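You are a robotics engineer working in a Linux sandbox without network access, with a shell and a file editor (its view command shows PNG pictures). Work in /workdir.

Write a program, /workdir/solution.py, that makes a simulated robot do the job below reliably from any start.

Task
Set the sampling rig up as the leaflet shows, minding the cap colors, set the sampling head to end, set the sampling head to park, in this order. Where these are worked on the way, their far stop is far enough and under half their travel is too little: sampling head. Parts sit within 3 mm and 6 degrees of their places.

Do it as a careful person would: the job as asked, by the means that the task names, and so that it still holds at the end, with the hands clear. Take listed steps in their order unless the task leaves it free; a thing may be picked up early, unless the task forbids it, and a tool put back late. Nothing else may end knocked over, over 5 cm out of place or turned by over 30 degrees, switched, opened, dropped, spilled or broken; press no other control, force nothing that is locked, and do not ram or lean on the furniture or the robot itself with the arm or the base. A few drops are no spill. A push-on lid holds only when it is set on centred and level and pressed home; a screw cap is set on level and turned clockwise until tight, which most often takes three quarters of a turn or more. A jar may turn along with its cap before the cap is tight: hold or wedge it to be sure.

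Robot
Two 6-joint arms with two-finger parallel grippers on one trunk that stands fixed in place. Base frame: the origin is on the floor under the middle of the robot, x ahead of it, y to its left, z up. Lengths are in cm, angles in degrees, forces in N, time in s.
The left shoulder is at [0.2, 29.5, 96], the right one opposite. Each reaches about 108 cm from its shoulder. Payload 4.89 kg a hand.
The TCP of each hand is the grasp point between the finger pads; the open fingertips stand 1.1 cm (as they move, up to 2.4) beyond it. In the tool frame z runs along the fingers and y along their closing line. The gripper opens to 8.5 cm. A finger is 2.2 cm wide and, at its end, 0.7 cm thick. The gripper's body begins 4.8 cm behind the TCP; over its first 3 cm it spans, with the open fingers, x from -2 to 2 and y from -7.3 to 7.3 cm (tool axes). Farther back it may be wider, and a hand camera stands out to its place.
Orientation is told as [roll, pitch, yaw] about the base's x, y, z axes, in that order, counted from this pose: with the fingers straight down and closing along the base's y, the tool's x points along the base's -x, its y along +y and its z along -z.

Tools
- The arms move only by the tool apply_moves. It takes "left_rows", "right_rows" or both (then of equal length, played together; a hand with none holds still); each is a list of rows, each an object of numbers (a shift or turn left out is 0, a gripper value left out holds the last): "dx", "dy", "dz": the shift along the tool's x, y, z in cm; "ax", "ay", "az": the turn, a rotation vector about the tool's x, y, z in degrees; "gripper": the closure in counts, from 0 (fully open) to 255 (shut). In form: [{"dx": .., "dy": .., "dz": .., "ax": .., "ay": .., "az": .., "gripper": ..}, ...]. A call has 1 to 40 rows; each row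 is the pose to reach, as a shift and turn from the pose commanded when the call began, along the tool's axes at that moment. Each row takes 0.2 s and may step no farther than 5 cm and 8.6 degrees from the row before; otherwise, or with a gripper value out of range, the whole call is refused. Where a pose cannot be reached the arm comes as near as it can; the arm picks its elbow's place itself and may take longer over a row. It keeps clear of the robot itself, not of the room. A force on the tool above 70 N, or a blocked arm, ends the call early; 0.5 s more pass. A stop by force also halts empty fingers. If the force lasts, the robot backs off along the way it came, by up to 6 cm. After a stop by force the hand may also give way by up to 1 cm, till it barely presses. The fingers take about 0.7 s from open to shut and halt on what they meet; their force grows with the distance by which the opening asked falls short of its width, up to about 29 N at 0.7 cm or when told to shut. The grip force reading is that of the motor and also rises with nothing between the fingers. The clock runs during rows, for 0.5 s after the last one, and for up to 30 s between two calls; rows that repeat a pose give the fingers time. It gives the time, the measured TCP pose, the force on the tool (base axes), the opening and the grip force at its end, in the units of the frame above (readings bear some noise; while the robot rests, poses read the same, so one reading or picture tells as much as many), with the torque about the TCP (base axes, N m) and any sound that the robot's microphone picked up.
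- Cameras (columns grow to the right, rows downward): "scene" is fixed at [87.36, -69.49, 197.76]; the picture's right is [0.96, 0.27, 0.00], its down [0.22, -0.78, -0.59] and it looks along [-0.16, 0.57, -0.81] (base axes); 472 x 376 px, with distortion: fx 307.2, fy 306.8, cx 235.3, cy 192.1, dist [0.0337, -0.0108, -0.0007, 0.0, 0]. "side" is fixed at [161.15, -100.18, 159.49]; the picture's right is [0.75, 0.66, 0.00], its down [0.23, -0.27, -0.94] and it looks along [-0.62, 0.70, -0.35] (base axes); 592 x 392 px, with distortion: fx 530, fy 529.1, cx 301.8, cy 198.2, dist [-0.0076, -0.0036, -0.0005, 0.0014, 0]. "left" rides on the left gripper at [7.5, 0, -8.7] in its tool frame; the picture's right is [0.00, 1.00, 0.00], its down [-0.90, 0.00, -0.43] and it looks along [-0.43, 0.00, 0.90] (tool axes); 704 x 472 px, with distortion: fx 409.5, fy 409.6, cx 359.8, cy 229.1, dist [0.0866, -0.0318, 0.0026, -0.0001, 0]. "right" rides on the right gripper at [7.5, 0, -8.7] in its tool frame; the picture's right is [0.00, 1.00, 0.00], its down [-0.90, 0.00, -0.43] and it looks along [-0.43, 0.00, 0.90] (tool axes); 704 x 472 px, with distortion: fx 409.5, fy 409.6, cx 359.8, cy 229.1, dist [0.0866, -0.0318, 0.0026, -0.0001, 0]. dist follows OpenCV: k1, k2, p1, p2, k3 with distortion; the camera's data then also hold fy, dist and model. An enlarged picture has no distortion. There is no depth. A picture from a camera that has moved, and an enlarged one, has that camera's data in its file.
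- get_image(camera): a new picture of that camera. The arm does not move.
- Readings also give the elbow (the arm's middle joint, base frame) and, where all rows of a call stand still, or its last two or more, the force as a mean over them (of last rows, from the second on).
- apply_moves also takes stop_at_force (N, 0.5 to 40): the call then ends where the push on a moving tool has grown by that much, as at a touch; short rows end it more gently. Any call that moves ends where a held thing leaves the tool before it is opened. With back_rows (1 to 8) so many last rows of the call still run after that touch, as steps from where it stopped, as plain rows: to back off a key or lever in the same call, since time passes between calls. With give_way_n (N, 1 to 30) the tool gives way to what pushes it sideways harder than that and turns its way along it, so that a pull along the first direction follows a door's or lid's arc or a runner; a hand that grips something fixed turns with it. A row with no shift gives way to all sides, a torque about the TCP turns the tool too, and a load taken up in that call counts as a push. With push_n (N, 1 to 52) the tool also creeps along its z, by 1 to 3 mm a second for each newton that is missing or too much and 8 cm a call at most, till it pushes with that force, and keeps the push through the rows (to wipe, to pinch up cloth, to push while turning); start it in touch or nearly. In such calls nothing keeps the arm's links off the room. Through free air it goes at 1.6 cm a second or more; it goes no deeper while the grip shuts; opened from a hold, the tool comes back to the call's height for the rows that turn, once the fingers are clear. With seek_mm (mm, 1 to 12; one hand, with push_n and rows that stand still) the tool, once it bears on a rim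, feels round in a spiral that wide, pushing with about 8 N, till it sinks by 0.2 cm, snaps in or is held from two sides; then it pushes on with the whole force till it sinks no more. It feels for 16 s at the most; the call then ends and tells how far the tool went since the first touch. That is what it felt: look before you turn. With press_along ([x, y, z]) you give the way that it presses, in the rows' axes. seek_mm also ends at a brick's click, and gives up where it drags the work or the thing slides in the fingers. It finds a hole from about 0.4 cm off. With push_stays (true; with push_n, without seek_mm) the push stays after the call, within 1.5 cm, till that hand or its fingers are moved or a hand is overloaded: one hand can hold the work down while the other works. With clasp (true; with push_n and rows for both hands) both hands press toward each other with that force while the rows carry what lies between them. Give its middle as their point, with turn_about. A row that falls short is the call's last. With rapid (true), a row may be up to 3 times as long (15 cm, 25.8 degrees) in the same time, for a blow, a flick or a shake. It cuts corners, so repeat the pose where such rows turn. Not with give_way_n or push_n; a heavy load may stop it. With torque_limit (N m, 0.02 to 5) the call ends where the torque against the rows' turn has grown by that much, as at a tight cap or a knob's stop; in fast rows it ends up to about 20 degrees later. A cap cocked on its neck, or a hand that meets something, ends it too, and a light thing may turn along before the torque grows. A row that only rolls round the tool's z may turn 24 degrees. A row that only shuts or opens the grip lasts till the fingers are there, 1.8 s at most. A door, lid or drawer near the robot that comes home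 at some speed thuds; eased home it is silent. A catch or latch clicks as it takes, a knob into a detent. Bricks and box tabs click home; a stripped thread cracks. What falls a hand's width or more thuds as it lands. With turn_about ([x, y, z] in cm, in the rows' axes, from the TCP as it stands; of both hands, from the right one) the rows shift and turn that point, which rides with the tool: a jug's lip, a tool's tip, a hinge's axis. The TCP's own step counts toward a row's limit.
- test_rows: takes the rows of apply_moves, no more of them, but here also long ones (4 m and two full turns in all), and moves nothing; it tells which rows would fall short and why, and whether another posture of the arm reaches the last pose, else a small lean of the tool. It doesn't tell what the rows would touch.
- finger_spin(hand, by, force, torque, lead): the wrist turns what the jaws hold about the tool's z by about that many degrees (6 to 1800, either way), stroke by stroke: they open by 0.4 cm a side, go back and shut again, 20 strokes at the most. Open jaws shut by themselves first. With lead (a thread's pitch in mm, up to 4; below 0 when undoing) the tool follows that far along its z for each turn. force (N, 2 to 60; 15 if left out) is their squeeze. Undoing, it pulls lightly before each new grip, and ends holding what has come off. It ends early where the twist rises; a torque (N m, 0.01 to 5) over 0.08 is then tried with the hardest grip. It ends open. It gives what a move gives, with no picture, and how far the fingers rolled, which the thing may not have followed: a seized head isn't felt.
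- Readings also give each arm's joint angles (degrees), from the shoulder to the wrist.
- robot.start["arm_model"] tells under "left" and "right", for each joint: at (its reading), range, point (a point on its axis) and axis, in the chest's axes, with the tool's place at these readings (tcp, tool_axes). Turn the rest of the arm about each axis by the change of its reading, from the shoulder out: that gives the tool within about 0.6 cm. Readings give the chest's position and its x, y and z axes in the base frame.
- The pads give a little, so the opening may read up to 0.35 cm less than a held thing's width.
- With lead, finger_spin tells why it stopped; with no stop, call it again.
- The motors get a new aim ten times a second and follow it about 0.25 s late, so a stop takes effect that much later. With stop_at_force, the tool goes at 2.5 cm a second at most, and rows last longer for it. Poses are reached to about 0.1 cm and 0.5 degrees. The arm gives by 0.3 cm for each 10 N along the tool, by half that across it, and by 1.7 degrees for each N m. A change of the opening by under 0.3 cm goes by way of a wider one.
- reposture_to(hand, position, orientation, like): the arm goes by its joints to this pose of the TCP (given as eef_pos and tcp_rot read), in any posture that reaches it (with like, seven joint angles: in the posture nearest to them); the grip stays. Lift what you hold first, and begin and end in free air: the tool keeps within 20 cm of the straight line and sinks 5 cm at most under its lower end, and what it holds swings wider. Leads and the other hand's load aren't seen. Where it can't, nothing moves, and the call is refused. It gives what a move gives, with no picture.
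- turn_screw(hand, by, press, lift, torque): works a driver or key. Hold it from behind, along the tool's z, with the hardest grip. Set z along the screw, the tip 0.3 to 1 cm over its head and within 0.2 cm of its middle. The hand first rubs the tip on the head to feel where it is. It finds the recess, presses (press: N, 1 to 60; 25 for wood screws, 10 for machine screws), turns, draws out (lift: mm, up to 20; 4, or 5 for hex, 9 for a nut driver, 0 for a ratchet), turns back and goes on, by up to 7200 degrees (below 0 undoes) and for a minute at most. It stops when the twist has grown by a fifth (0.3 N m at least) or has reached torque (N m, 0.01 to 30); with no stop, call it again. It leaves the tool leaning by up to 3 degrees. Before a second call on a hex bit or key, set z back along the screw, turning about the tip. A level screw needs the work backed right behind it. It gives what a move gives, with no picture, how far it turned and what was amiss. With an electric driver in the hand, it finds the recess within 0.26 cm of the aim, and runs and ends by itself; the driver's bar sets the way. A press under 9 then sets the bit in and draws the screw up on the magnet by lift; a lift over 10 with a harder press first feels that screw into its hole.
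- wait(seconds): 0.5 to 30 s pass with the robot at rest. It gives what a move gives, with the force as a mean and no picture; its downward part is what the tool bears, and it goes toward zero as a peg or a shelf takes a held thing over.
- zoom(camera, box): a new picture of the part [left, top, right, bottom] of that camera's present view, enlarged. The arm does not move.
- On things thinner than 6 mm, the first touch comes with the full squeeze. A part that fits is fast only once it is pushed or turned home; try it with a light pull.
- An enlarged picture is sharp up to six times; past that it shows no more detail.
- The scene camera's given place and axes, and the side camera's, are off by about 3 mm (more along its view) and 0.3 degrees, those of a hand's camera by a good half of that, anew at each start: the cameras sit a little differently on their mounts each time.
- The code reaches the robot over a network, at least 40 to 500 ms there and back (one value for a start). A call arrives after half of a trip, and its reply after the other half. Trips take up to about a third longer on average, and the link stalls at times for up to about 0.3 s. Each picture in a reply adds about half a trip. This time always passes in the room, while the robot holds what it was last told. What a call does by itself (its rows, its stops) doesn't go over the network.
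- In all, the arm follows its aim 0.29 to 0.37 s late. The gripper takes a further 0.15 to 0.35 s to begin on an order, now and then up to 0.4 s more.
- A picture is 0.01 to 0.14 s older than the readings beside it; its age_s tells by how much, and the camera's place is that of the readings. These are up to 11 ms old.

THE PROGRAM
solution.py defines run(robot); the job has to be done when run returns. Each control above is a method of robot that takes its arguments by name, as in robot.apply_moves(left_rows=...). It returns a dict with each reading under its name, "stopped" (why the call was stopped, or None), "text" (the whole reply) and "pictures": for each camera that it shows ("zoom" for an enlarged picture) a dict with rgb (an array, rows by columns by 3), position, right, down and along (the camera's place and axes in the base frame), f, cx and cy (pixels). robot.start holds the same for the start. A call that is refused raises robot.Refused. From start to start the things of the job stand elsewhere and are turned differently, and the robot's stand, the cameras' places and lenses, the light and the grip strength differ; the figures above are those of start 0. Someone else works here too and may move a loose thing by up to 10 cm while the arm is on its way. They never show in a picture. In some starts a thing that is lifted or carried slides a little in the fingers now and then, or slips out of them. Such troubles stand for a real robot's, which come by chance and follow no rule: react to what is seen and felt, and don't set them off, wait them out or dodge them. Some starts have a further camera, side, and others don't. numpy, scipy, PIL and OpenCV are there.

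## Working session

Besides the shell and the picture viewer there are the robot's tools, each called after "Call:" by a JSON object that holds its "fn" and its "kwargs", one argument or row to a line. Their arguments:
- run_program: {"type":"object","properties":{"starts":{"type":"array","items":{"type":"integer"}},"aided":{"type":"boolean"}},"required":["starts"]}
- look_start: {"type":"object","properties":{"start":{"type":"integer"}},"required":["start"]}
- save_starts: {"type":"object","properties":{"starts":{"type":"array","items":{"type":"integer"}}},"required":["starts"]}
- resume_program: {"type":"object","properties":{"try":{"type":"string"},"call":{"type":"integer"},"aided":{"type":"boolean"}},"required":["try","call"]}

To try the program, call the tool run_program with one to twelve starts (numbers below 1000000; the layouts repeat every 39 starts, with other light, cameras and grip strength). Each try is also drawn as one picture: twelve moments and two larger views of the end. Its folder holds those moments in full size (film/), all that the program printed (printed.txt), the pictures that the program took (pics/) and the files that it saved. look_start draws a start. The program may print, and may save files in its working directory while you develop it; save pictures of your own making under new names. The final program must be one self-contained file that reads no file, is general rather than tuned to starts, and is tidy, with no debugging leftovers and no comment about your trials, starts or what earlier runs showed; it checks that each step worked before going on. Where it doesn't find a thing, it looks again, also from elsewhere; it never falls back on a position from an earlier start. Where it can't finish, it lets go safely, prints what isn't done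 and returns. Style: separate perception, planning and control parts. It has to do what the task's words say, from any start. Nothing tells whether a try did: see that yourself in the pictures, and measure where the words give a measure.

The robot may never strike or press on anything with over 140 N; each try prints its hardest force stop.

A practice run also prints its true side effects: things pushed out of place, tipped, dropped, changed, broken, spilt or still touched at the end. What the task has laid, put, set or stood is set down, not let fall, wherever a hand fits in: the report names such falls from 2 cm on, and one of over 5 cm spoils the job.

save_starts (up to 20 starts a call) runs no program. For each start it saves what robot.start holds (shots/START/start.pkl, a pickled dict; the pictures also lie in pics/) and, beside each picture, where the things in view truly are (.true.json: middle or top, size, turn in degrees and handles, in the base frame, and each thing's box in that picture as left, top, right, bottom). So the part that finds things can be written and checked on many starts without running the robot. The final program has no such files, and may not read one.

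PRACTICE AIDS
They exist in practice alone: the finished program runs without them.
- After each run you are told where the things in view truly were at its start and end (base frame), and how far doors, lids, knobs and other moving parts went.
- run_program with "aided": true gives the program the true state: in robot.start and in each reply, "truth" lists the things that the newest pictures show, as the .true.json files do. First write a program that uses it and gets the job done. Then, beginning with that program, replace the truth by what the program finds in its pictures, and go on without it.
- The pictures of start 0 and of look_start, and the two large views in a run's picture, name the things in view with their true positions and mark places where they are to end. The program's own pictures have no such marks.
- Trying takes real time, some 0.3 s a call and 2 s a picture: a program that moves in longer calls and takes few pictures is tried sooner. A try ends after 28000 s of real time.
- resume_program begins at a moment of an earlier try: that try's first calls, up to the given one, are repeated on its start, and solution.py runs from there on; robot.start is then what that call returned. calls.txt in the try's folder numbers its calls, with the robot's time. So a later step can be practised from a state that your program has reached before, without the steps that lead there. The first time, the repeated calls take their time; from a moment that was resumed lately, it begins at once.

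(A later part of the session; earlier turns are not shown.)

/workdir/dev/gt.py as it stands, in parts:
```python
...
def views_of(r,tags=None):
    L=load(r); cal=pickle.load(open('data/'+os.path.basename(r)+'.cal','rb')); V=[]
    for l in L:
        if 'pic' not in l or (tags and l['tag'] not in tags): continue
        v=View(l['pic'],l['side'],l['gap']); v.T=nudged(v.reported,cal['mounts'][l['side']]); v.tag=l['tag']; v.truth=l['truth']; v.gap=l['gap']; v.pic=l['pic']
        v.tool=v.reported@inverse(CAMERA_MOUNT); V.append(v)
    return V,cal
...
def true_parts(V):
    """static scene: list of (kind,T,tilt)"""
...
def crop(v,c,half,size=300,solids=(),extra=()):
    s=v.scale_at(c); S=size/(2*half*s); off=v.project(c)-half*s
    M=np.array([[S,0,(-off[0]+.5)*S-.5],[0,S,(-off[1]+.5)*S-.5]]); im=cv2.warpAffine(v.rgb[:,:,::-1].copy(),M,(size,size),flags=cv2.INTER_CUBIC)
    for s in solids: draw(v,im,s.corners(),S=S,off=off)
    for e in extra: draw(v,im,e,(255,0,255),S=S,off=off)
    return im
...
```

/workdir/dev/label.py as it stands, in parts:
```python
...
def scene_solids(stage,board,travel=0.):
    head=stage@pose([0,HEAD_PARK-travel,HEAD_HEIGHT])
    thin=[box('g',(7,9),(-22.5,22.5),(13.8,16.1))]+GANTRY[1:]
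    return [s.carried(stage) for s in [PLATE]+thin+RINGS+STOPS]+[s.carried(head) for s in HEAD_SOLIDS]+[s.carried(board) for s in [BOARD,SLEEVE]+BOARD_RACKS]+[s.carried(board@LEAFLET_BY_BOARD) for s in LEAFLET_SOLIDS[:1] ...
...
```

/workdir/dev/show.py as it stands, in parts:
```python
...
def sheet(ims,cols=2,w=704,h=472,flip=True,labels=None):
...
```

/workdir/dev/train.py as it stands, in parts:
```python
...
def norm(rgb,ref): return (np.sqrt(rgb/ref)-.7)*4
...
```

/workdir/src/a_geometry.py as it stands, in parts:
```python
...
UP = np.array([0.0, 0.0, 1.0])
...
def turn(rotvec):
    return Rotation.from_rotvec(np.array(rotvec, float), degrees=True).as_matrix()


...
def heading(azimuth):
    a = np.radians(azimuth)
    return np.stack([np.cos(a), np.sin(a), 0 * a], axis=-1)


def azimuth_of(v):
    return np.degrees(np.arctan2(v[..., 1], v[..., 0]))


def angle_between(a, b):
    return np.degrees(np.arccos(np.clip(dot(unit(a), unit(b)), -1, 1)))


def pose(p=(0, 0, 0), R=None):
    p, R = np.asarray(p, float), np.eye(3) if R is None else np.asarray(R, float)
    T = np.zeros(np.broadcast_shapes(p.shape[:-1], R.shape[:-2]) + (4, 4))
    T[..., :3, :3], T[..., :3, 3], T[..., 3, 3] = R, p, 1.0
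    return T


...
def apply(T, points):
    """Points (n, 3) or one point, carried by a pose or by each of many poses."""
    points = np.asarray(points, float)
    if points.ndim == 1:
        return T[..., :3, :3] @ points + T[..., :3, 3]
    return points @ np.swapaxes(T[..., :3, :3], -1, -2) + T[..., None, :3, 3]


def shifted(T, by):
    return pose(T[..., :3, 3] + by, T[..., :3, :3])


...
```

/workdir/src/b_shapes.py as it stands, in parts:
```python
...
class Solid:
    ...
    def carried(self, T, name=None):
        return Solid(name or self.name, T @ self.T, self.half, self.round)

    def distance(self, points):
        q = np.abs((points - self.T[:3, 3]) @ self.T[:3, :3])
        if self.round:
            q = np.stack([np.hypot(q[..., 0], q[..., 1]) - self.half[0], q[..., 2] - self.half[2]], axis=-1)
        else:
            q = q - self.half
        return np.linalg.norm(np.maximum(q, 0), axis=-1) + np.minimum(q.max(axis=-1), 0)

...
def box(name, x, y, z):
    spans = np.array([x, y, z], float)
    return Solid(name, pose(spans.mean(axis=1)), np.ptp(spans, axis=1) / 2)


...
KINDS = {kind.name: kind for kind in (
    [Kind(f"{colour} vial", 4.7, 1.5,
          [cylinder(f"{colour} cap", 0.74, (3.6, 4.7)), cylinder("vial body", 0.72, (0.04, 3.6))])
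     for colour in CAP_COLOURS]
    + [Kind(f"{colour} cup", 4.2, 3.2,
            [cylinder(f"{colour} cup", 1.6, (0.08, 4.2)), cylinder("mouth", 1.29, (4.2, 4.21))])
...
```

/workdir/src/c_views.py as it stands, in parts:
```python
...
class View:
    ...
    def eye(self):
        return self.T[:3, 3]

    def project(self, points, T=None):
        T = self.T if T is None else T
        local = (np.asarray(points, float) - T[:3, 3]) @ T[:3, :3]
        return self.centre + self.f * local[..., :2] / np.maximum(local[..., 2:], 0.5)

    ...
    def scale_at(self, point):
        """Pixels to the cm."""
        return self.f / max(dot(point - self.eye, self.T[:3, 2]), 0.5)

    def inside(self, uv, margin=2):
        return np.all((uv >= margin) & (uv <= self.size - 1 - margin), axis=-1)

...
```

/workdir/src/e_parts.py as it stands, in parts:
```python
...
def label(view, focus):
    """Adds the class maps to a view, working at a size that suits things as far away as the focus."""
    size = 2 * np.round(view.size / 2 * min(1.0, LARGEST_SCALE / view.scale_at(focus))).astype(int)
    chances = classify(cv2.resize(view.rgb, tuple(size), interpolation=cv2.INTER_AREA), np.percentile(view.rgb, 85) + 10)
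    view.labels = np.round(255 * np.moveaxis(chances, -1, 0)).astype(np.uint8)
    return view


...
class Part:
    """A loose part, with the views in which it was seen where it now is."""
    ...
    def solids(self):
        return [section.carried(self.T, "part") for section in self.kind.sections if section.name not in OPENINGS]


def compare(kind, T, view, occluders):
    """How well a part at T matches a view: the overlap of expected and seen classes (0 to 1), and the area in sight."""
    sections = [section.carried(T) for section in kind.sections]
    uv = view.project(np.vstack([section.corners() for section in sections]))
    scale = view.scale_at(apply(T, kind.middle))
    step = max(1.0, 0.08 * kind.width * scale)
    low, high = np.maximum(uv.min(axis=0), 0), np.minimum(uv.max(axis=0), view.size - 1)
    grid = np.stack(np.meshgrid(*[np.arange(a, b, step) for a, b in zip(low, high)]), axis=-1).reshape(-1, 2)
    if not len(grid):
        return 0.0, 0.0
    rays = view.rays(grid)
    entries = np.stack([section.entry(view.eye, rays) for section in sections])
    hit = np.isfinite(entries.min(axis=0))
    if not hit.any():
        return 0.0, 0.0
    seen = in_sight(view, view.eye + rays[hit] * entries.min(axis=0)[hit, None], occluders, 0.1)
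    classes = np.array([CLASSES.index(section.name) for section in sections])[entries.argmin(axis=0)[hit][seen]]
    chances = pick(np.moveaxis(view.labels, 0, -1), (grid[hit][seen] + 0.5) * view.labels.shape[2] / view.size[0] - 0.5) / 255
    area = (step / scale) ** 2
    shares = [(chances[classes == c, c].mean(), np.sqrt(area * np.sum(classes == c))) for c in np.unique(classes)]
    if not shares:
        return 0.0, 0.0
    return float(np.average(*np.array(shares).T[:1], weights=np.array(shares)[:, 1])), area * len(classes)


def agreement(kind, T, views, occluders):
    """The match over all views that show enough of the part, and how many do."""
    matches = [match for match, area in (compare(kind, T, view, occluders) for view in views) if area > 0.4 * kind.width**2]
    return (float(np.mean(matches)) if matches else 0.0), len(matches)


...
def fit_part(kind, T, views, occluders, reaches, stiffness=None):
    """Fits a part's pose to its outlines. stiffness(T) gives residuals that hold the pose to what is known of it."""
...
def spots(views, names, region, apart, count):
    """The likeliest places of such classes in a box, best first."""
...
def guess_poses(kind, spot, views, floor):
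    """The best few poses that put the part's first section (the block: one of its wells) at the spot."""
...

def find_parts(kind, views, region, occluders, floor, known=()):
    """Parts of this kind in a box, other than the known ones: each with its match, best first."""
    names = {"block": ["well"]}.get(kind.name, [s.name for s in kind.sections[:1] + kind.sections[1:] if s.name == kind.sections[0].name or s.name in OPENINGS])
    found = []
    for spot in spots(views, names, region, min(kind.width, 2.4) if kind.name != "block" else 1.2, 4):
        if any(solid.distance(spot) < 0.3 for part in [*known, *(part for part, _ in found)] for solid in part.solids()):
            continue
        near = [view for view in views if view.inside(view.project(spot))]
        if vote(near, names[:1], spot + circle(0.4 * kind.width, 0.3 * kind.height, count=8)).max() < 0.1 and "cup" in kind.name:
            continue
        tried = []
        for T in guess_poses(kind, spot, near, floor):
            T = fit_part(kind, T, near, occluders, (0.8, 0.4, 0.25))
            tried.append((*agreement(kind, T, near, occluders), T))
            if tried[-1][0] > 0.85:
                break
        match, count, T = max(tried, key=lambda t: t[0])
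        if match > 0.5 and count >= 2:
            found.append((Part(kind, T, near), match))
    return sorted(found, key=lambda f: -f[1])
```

View /workdir/v/a.png

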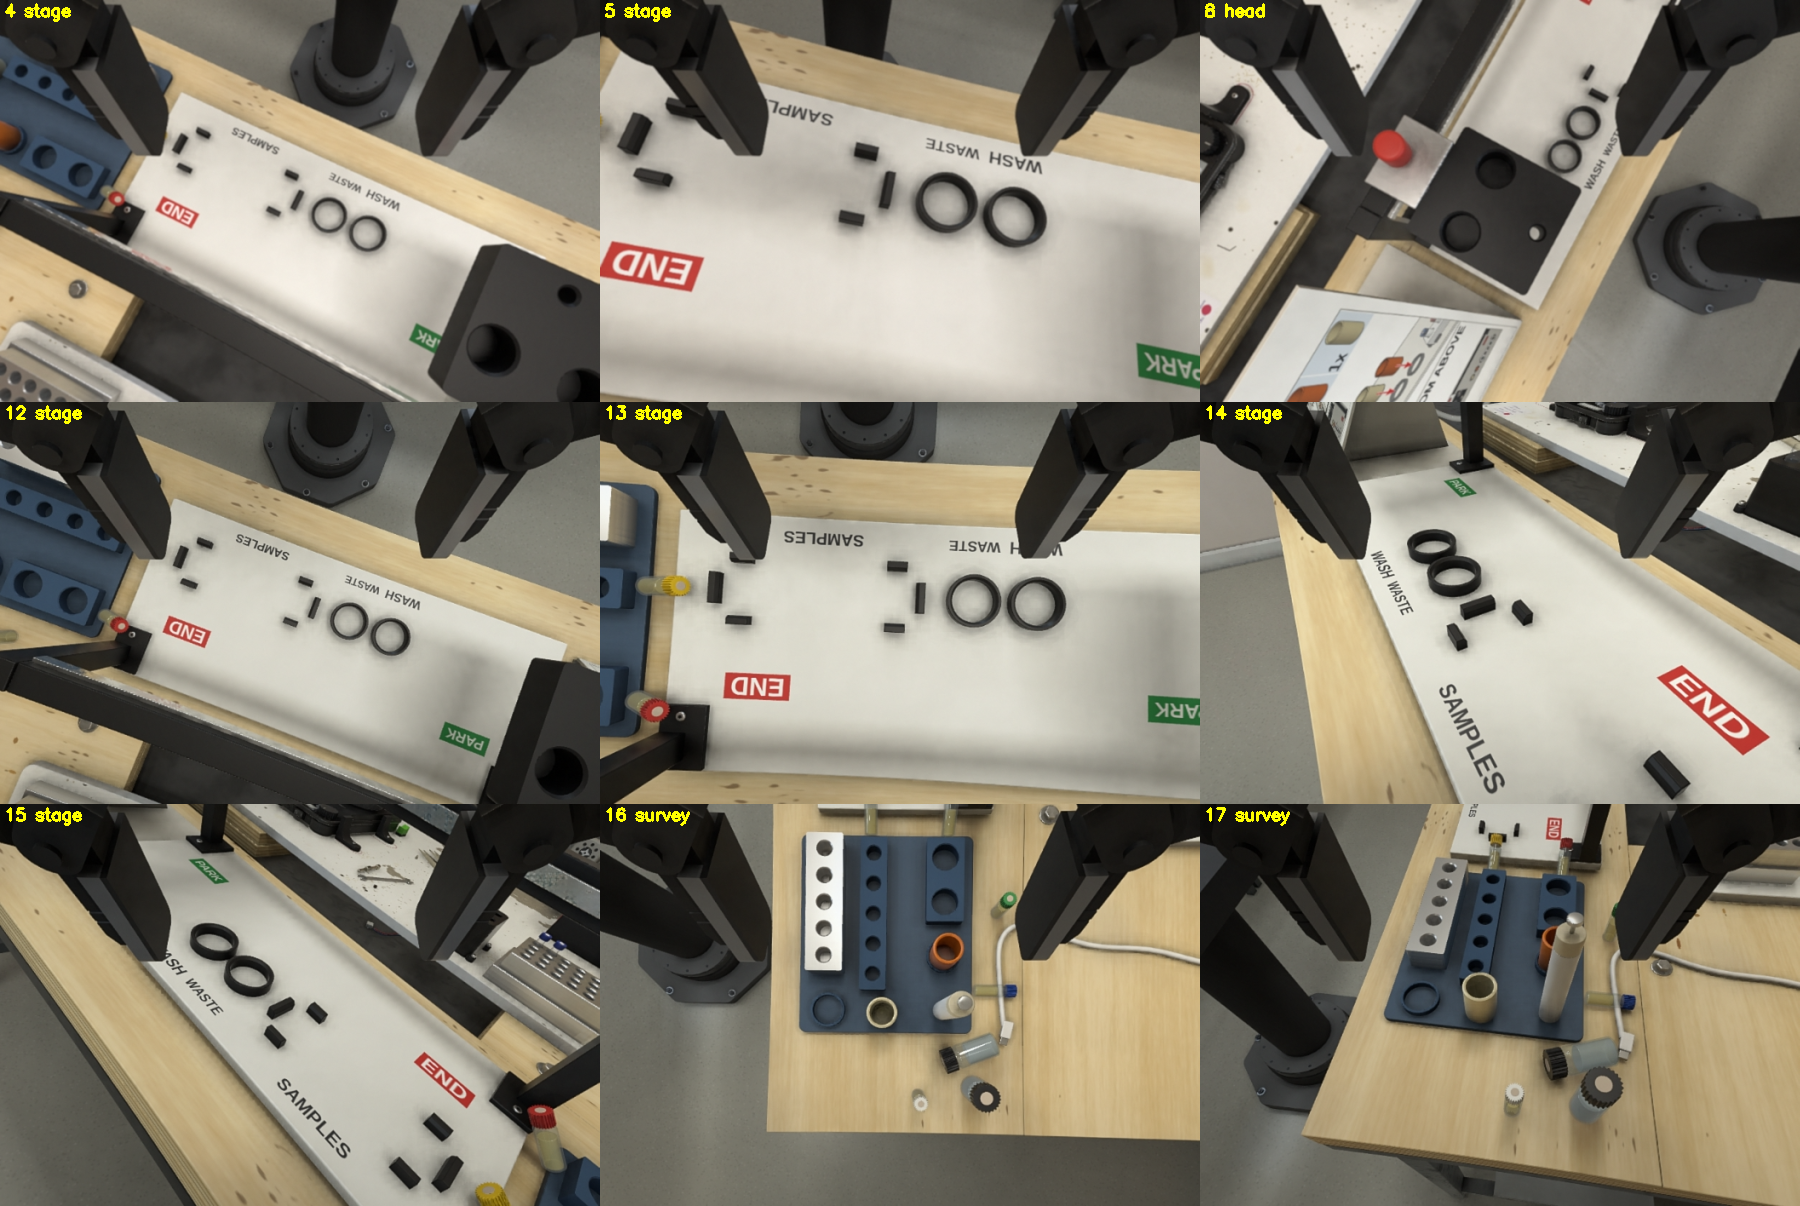

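```bash
cd /workdir; python3 - <<'E'
import re
s=open('src/e_parts.py').read()
a=s.index('def find_parts(')
s=s[:a]+'''def find_parts(kind, views, region, occluders, floor, known=()):
    """Parts of this kind in a box, other than the known ones: each with its match, best first."""
    signs = ["well"] if kind.name == "block" else [kind.sections[0].name]
    found = []
    for spot in spots(views, signs, region, min(kind.width, 2.4) if kind.name != "block" else 1.2, 4):
        if any(solid.distance(spot) < 0.3 for part in [*known, *(part for part, _ in found)] for solid in part.solids()):
            continue
        near = [view for view in views if view.inside(view.project(spot))]
        tried = []
        for T in guess_poses(kind, spot, near, floor):
            T = fit_part(kind, T, near, occluders, (0.8, 0.4, 0.25))
            tried.append((*agreement(kind, T, near, occluders), T))
            if tried[-1][0] > 0.85:
                break
        match, count, T = max(tried, key=lambda t: t[0])
        if match > 0.5 and count >= 2:
            found.append((Part(kind, T, near), match))
    return sorted(found, key=lambda f: -f[1])
'''
s=s.replace('''    shares = [(chances[classes == c, c].mean(), np.sqrt(area * np.sum(classes == c))) for c in np.unique(classes)]
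    if not shares:
        return 0.0, 0.0
    return float(np.average(*np.array(shares).T[:1], weights=np.array(shares)[:, 1])), area * len(classes)
''','''    if not len(classes):
        return 0.0, 0.0
    present, counts = np.unique(classes, return_counts=True)
    match = np.average([chances[classes == c, c].mean() for c in present], weights=np.sqrt(counts))
    return float(match), area * len(classes)
''')
open('src/e_parts.py','w').write(s)
E
cat > dev/t7.py <<'E'
from label import *
from e_parts import *
import time
ims=[];labs=[]
for r in sys.argv[2:]:
    V,cal=views_of(r,('part','part zoom','survey')); d=cal['stage'][:3,3]-cal['true_stage'][:3,3]
    P=true_parts(V); board=shifted(cal['true_board'],d)
    W=[v for v in V if v.tag=='survey'] if sys.argv[1]=='s' else V
    for v in W: label(v,v.eye+v.T[:3,2]*((v.eye[2]-92)/-v.T[2,2]))
    occ=scene_solids(cal['stage'],board)
    region=box('r',(-15,20),(-24,32),(0,14)).carried(board); t0=time.time()
    for name,kind in KINDS.items():
        reg=box('r',(-15,20),(-24,32),(0,14 if name=='syringe' else 8)).carried(board)
        F=find_parts(kind,W,reg,occ,board[2,3]); tp=[p for p in P if p['kind']==name]
        for part,m in F:
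            p=min(tp,key=lambda p:np.linalg.norm(p['truth']['centre']-part.middle)); e=part.middle-p['truth']['centre']-d
            de=angle_between(part.T[:3,2],UP)-p['tilt']
            if np.linalg.norm(e)>.15 or abs(de)>2.5 or m<.7: print(r[-2:],name,'tilt',p['tilt'],'m %.2f'%m,e,'dtilt %.1f'%de)
        if len(F)!=len(tp): print(r[-2:],name,'found',len(F),'of',len(tp),[p['tilt'] for p in tp])
    print(r[-2:],len(W),'views',round(time.time()-t0,1),'s')
E
python3 dev/t7.py s runs/009_start65 runs/007_start46 runs/009_start73 runs/008_start40
```

```text
65 red vial tilt 50 m 0.57 [0.05 0.02 0.  ] dtilt -2.2
65 yellow vial tilt 60 m 0.64 [ 0.05  0.03 -0.01] dtilt -0.0
65 green vial tilt 0 m 0.57 [ 1.24  0.51 -2.79] dtilt 136.3
65 green vial found 3 of 1 [0]
65 rinse vial found 1 of 2 [0, 90]
65 block tilt 0 m 0.91 [-0.11  0.   -0.1 ] dtilt 4.3
65 syringe tilt 0 m 0.57 [ 0.19  0.03 -0.13] dtilt 1.7
65 4 views 9.5 s
46 red vial tilt 90 m 0.91 [-0.37 -0.01 -0.11] dtilt -6.9
46 green vial found 0 of 1 [0]
46 blue vial tilt 63 m 0.52 [ 0.05 -0.08  0.16] dtilt -4.1
46 white vial tilt 0 m 0.82 [ 0.04 -0.07  0.18] dtilt 1.9
46 cream cup found 0 of 1 [0]
46 rinse vial tilt 0 m 0.91 [0.06 0.   0.23] dtilt 2.5
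46 syringe tilt 0 m 0.57 [ 0.02 -0.03 -0.28] dtilt 0.9
46 3 views 5.0 s
73 yellow vial tilt 0 m 0.83 [ 0.03  0.08 -0.14] dtilt 1.1
73 green vial tilt 0 m 0.77 [-0.    0.05  0.01] dtilt 2.9
73 white vial tilt 0 m 0.59 [-0.22  0.14 -0.11] dtilt 3.9
73 orange cup tilt 91 m 0.96 [ 0.06  0.03 -0.14] dtilt 12.8
73 rinse vial tilt 0 m 0.92 [-0.03  0.04  0.22] dtilt 0.2
73 rinse vial found 1 of 2 [90, 0]
73 block tilt 0 m 0.91 [-0.13  0.02 -0.07] dtilt 5.0
73 syringe tilt 0 m 0.57 [-0.11  0.12 -0.02] dtilt 1.9
73 4 views 6.9 s
40 red vial tilt 0 m 0.56 [ 0.08  0.   -0.08] dtilt 0.6
40 blue vial found 0 of 1 [0]
40 white vial found 0 of 1 [0]
40 cream cup found 0 of 1 [0]
40 orange cup found 0 of 1 [0]
40 rinse vial found 0 of 2 [90, 0]
40 block tilt 0 m 0.91 [0.19 0.06 0.08] dtilt 9.6
40 syringe tilt 0 m 0.65 [ 0.66 -0.04 -0.63] dtilt 3.1
40 3 views 3.9 s
```

```bash
cd /workdir; cat > dev/tilted.py <<'E'
from label import *
from e_parts import *
ims=[];labs=[]
for r in sys.argv[1:]:
    n=os.path.basename(r)
    V,cal=views_of(r,('part','part zoom','survey')); d=cal['stage'][:3,3]-cal['true_stage'][:3,3]
    P=true_parts(V); board=shifted(cal['true_board'],d); occ=scene_solids(cal['stage'],board); out=[]
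    for p in P:
        kind=KINDS[p['kind']]; T=shifted(p['T'],d); t=p['truth']
        if p['tilt']>1:
            c=np.array(t['centre'])+d; W=sorted([v for v in V if v.inside(v.project(c),30)],key=lambda v:-v.scale_at(c))[:8]
            for v in W:
                if not hasattr(v,'labels'): label(v,v.eye+v.T[:3,2]*((v.eye[2]-92)/-v.T[2,2]))
            def Pz(az):
                if p['kind']=='block':
                    R=turn(t['tilt']*heading(az+90))@turn([0,0,t['yaw']+90])
                else: R=turn(t['tilt']*heading(az+90))
                return pose(c-kind.height/2*R[:,2],R)
            AZ=np.arange(0,360,10.); az=AZ[np.argmax([agreement(kind,Pz(a),W[:4],occ)[0] for a in AZ])]
            T=Pz(az)
            stiff=lambda T: np.r_[40*(apply(T,kind.middle)-c),10*(angle_between(T[:3,2],UP)-t['tilt'])]
            T=fit_part(kind,T,W,occ,(.5,.3,.2),stiff)
            print(n[-2:],p['kind'],t['tilt'],'yaw',t['yaw'],'az %.1f'%azimuth_of(T[:3,2]),'m %.2f'%agreement(kind,T,W,occ)[0],apply(T,kind.middle)-c)
            v=W[0]; ims.append(crop(v,c,kind.width*.5+2.6 if p['kind']!='block' else 9,200,[s.carried(T) for s in kind.sections])); labs.append(n[-2:]+' '+p['kind'])
        out.append((p['kind'],T))
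    pickle.dump(out,open(f'data/{n}.parts','wb'))
cv2.imwrite('v/a.png',sheet(ims,9,200,200,False,labs))
E
time python3 dev/tilted.py runs/007_start46 runs/008_* runs/009_*
```

```text
46 red vial 90 yaw 89.0 az -1.1 m 0.75 [-0.01  0.02  0.03]
46 blue vial 63 yaw -155.0 az 90.0 m 0.57 [ 0.02 -0.03 -0.1 ]
40 rinse vial 90 yaw 91.0 az 0.8 m 0.53 [-0.1   0.02 -0.04]
41 rinse vial 90 yaw -77.0 az 12.5 m 0.63 [ 0.02  0.03 -0.01]
41 orange cup 91 yaw -86.0 az 4.6 m 0.81 [-0.02  0.01 -0.04]
43 green vial 90 yaw -130.0 az -39.6 m 0.81 [-0.06  0.06 -0.01]
43 rinse vial 90 yaw -42.0 az 47.4 m 0.39 [-0.04 -0.06 -0.07]
47 blue vial 90 yaw -90.0 az 0.2 m 0.69 [ 0.12 -0.04 -0.07]
47 orange cup 14 yaw -12.0 az -87.7 m 0.90 [ 0.02  0.05 -0.06]
58 orange cup 14 yaw 131.0 az 44.5 m 0.90 [-0.06 -0.05  0.01]
56 blue vial 90 yaw -88.0 az 2.2 m 0.78 [-0.01  0.    0.01]
59 white vial 92 yaw 60.0 az 159.3 m 0.47 [-0.05  0.03 -0.02]
60 block 12 yaw -94.0 az -179.6 m 0.77 [-0.1   0.07 -0.06]
60 white vial 90 yaw -26.0 az -116.9 m 0.44 [-0.08 -0.02  0.05]
60 orange cup 14 yaw 25.0 az 4.0 m 0.83 [-0.1  -0.02  0.03]
61 white vial 90 yaw 90.0 az 1.3 m 0.54 [ 0.07 -0.01 -0.03]
63 rinse vial 90 yaw -174.0 az -84.2 m 0.31 [-0.03  0.04 -0.05]
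63 cream cup 14 yaw -162.0 az -171.7 m 0.90 [-0.08  0.04 -0.03]
64 block 15 yaw 90.0 az 178.9 m 0.69 [-0.07  0.04 -0.09]
64 white vial 90 yaw 90.0 az 0.1 m 0.51 [-0.04  0.06 -0.05]
65 yellow vial 60 yaw -13.0 az 89.9 m 0.62 [ 0.01  0.03 -0.04]
65 red vial 50 yaw 137.0 az 90.4 m 0.54 [ 0.04  0.03 -0.03]
65 blue vial 90 yaw -90.0 az 0.1 m 0.70 [0.05 0.01 0.06]
65 rinse vial 90 yaw 111.0 az -159.1 m 0.54 [ 0.07 -0.01  0.01]
66 green vial 90 yaw -92.0 az -2.0 m 0.75 [-0.08  0.    0.08]
67 green vial 62 yaw -4.0 az 90.3 m 0.49 [-0.01  0.   -0.01]
72 rinse vial 90 yaw 90.0 az 0.3 m 0.36 [-0.05  0.04 -0.07]
73 rinse vial 90 yaw -89.0 az 0.4 m 0.38 [-0.04 -0.02  0.02]
73 orange cup 91 yaw -86.0 az -176.0 m 0.77 [-0.06 -0.02 -0.05]
75 green vial 19 yaw 29.0 az 90.8 m 0.74 [-0.04 -0.05 -0.03]
75 rinse vial 90 yaw -80.0 az -170.1 m 0.63 [-0.01 -0.09 -0.02]
real	1m47.959s
user	1m43.323s
sys	0m4.428s
```

View /workdir/v/a.png

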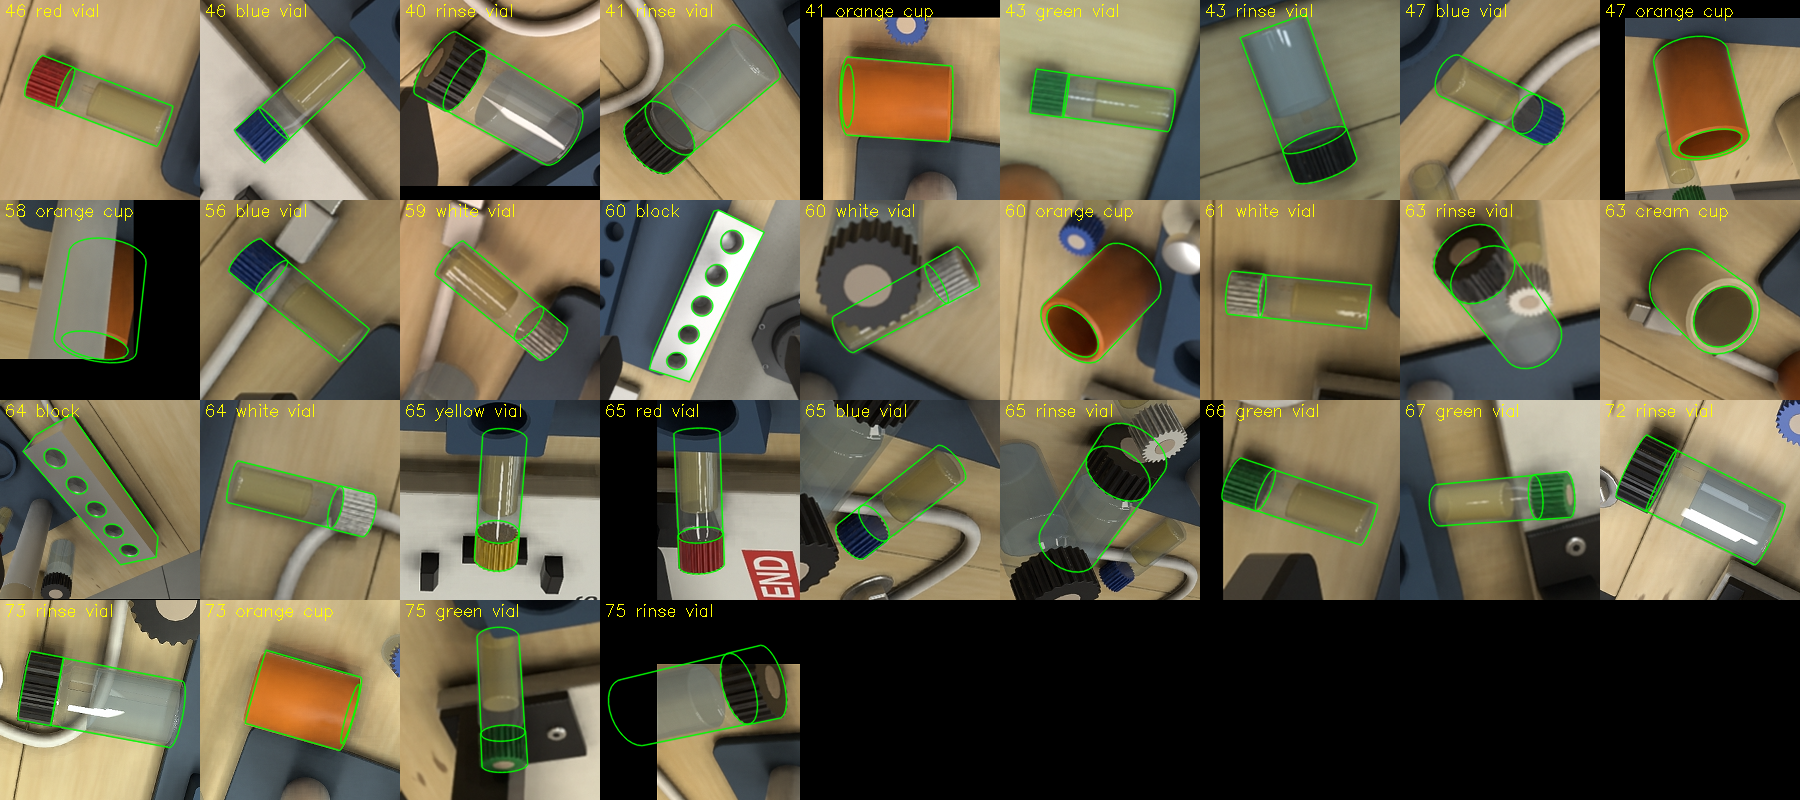

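```bash
cd /workdir; time python3 dev/label.py runs/007_start46 runs/008_* runs/009_*; ls data/set | wc -l; (nohup python3 dev/train.py 5000 0.003 data/net1.pkl data/net0.pkl > data/train1.txt 2>&1 &) ; head -c 600 solution.py
```

```text
553
import base64
import itertools
import zlib
from dataclasses import dataclass, field

import cv2
import numpy as np
from scipy import ndimage, optimize
from scipy.spatial.transform import Rotation, Slerp

# =====================================================================================
# Geometry (cm, degrees; a pose is a 4 x 4 matrix)
# =====================================================================================

UP = np.array([0.0, 0.0, 1.0])
TOOL_DOWN = np.diag([-1.0, 1.0, -1.0])
OTHER = {"left": "right", "right": "left"}


def unit(v):
    v = np.asarray(v, float)
    return 
real	2m21.616s
user	2m18.330s
sys	0m6.468s
```

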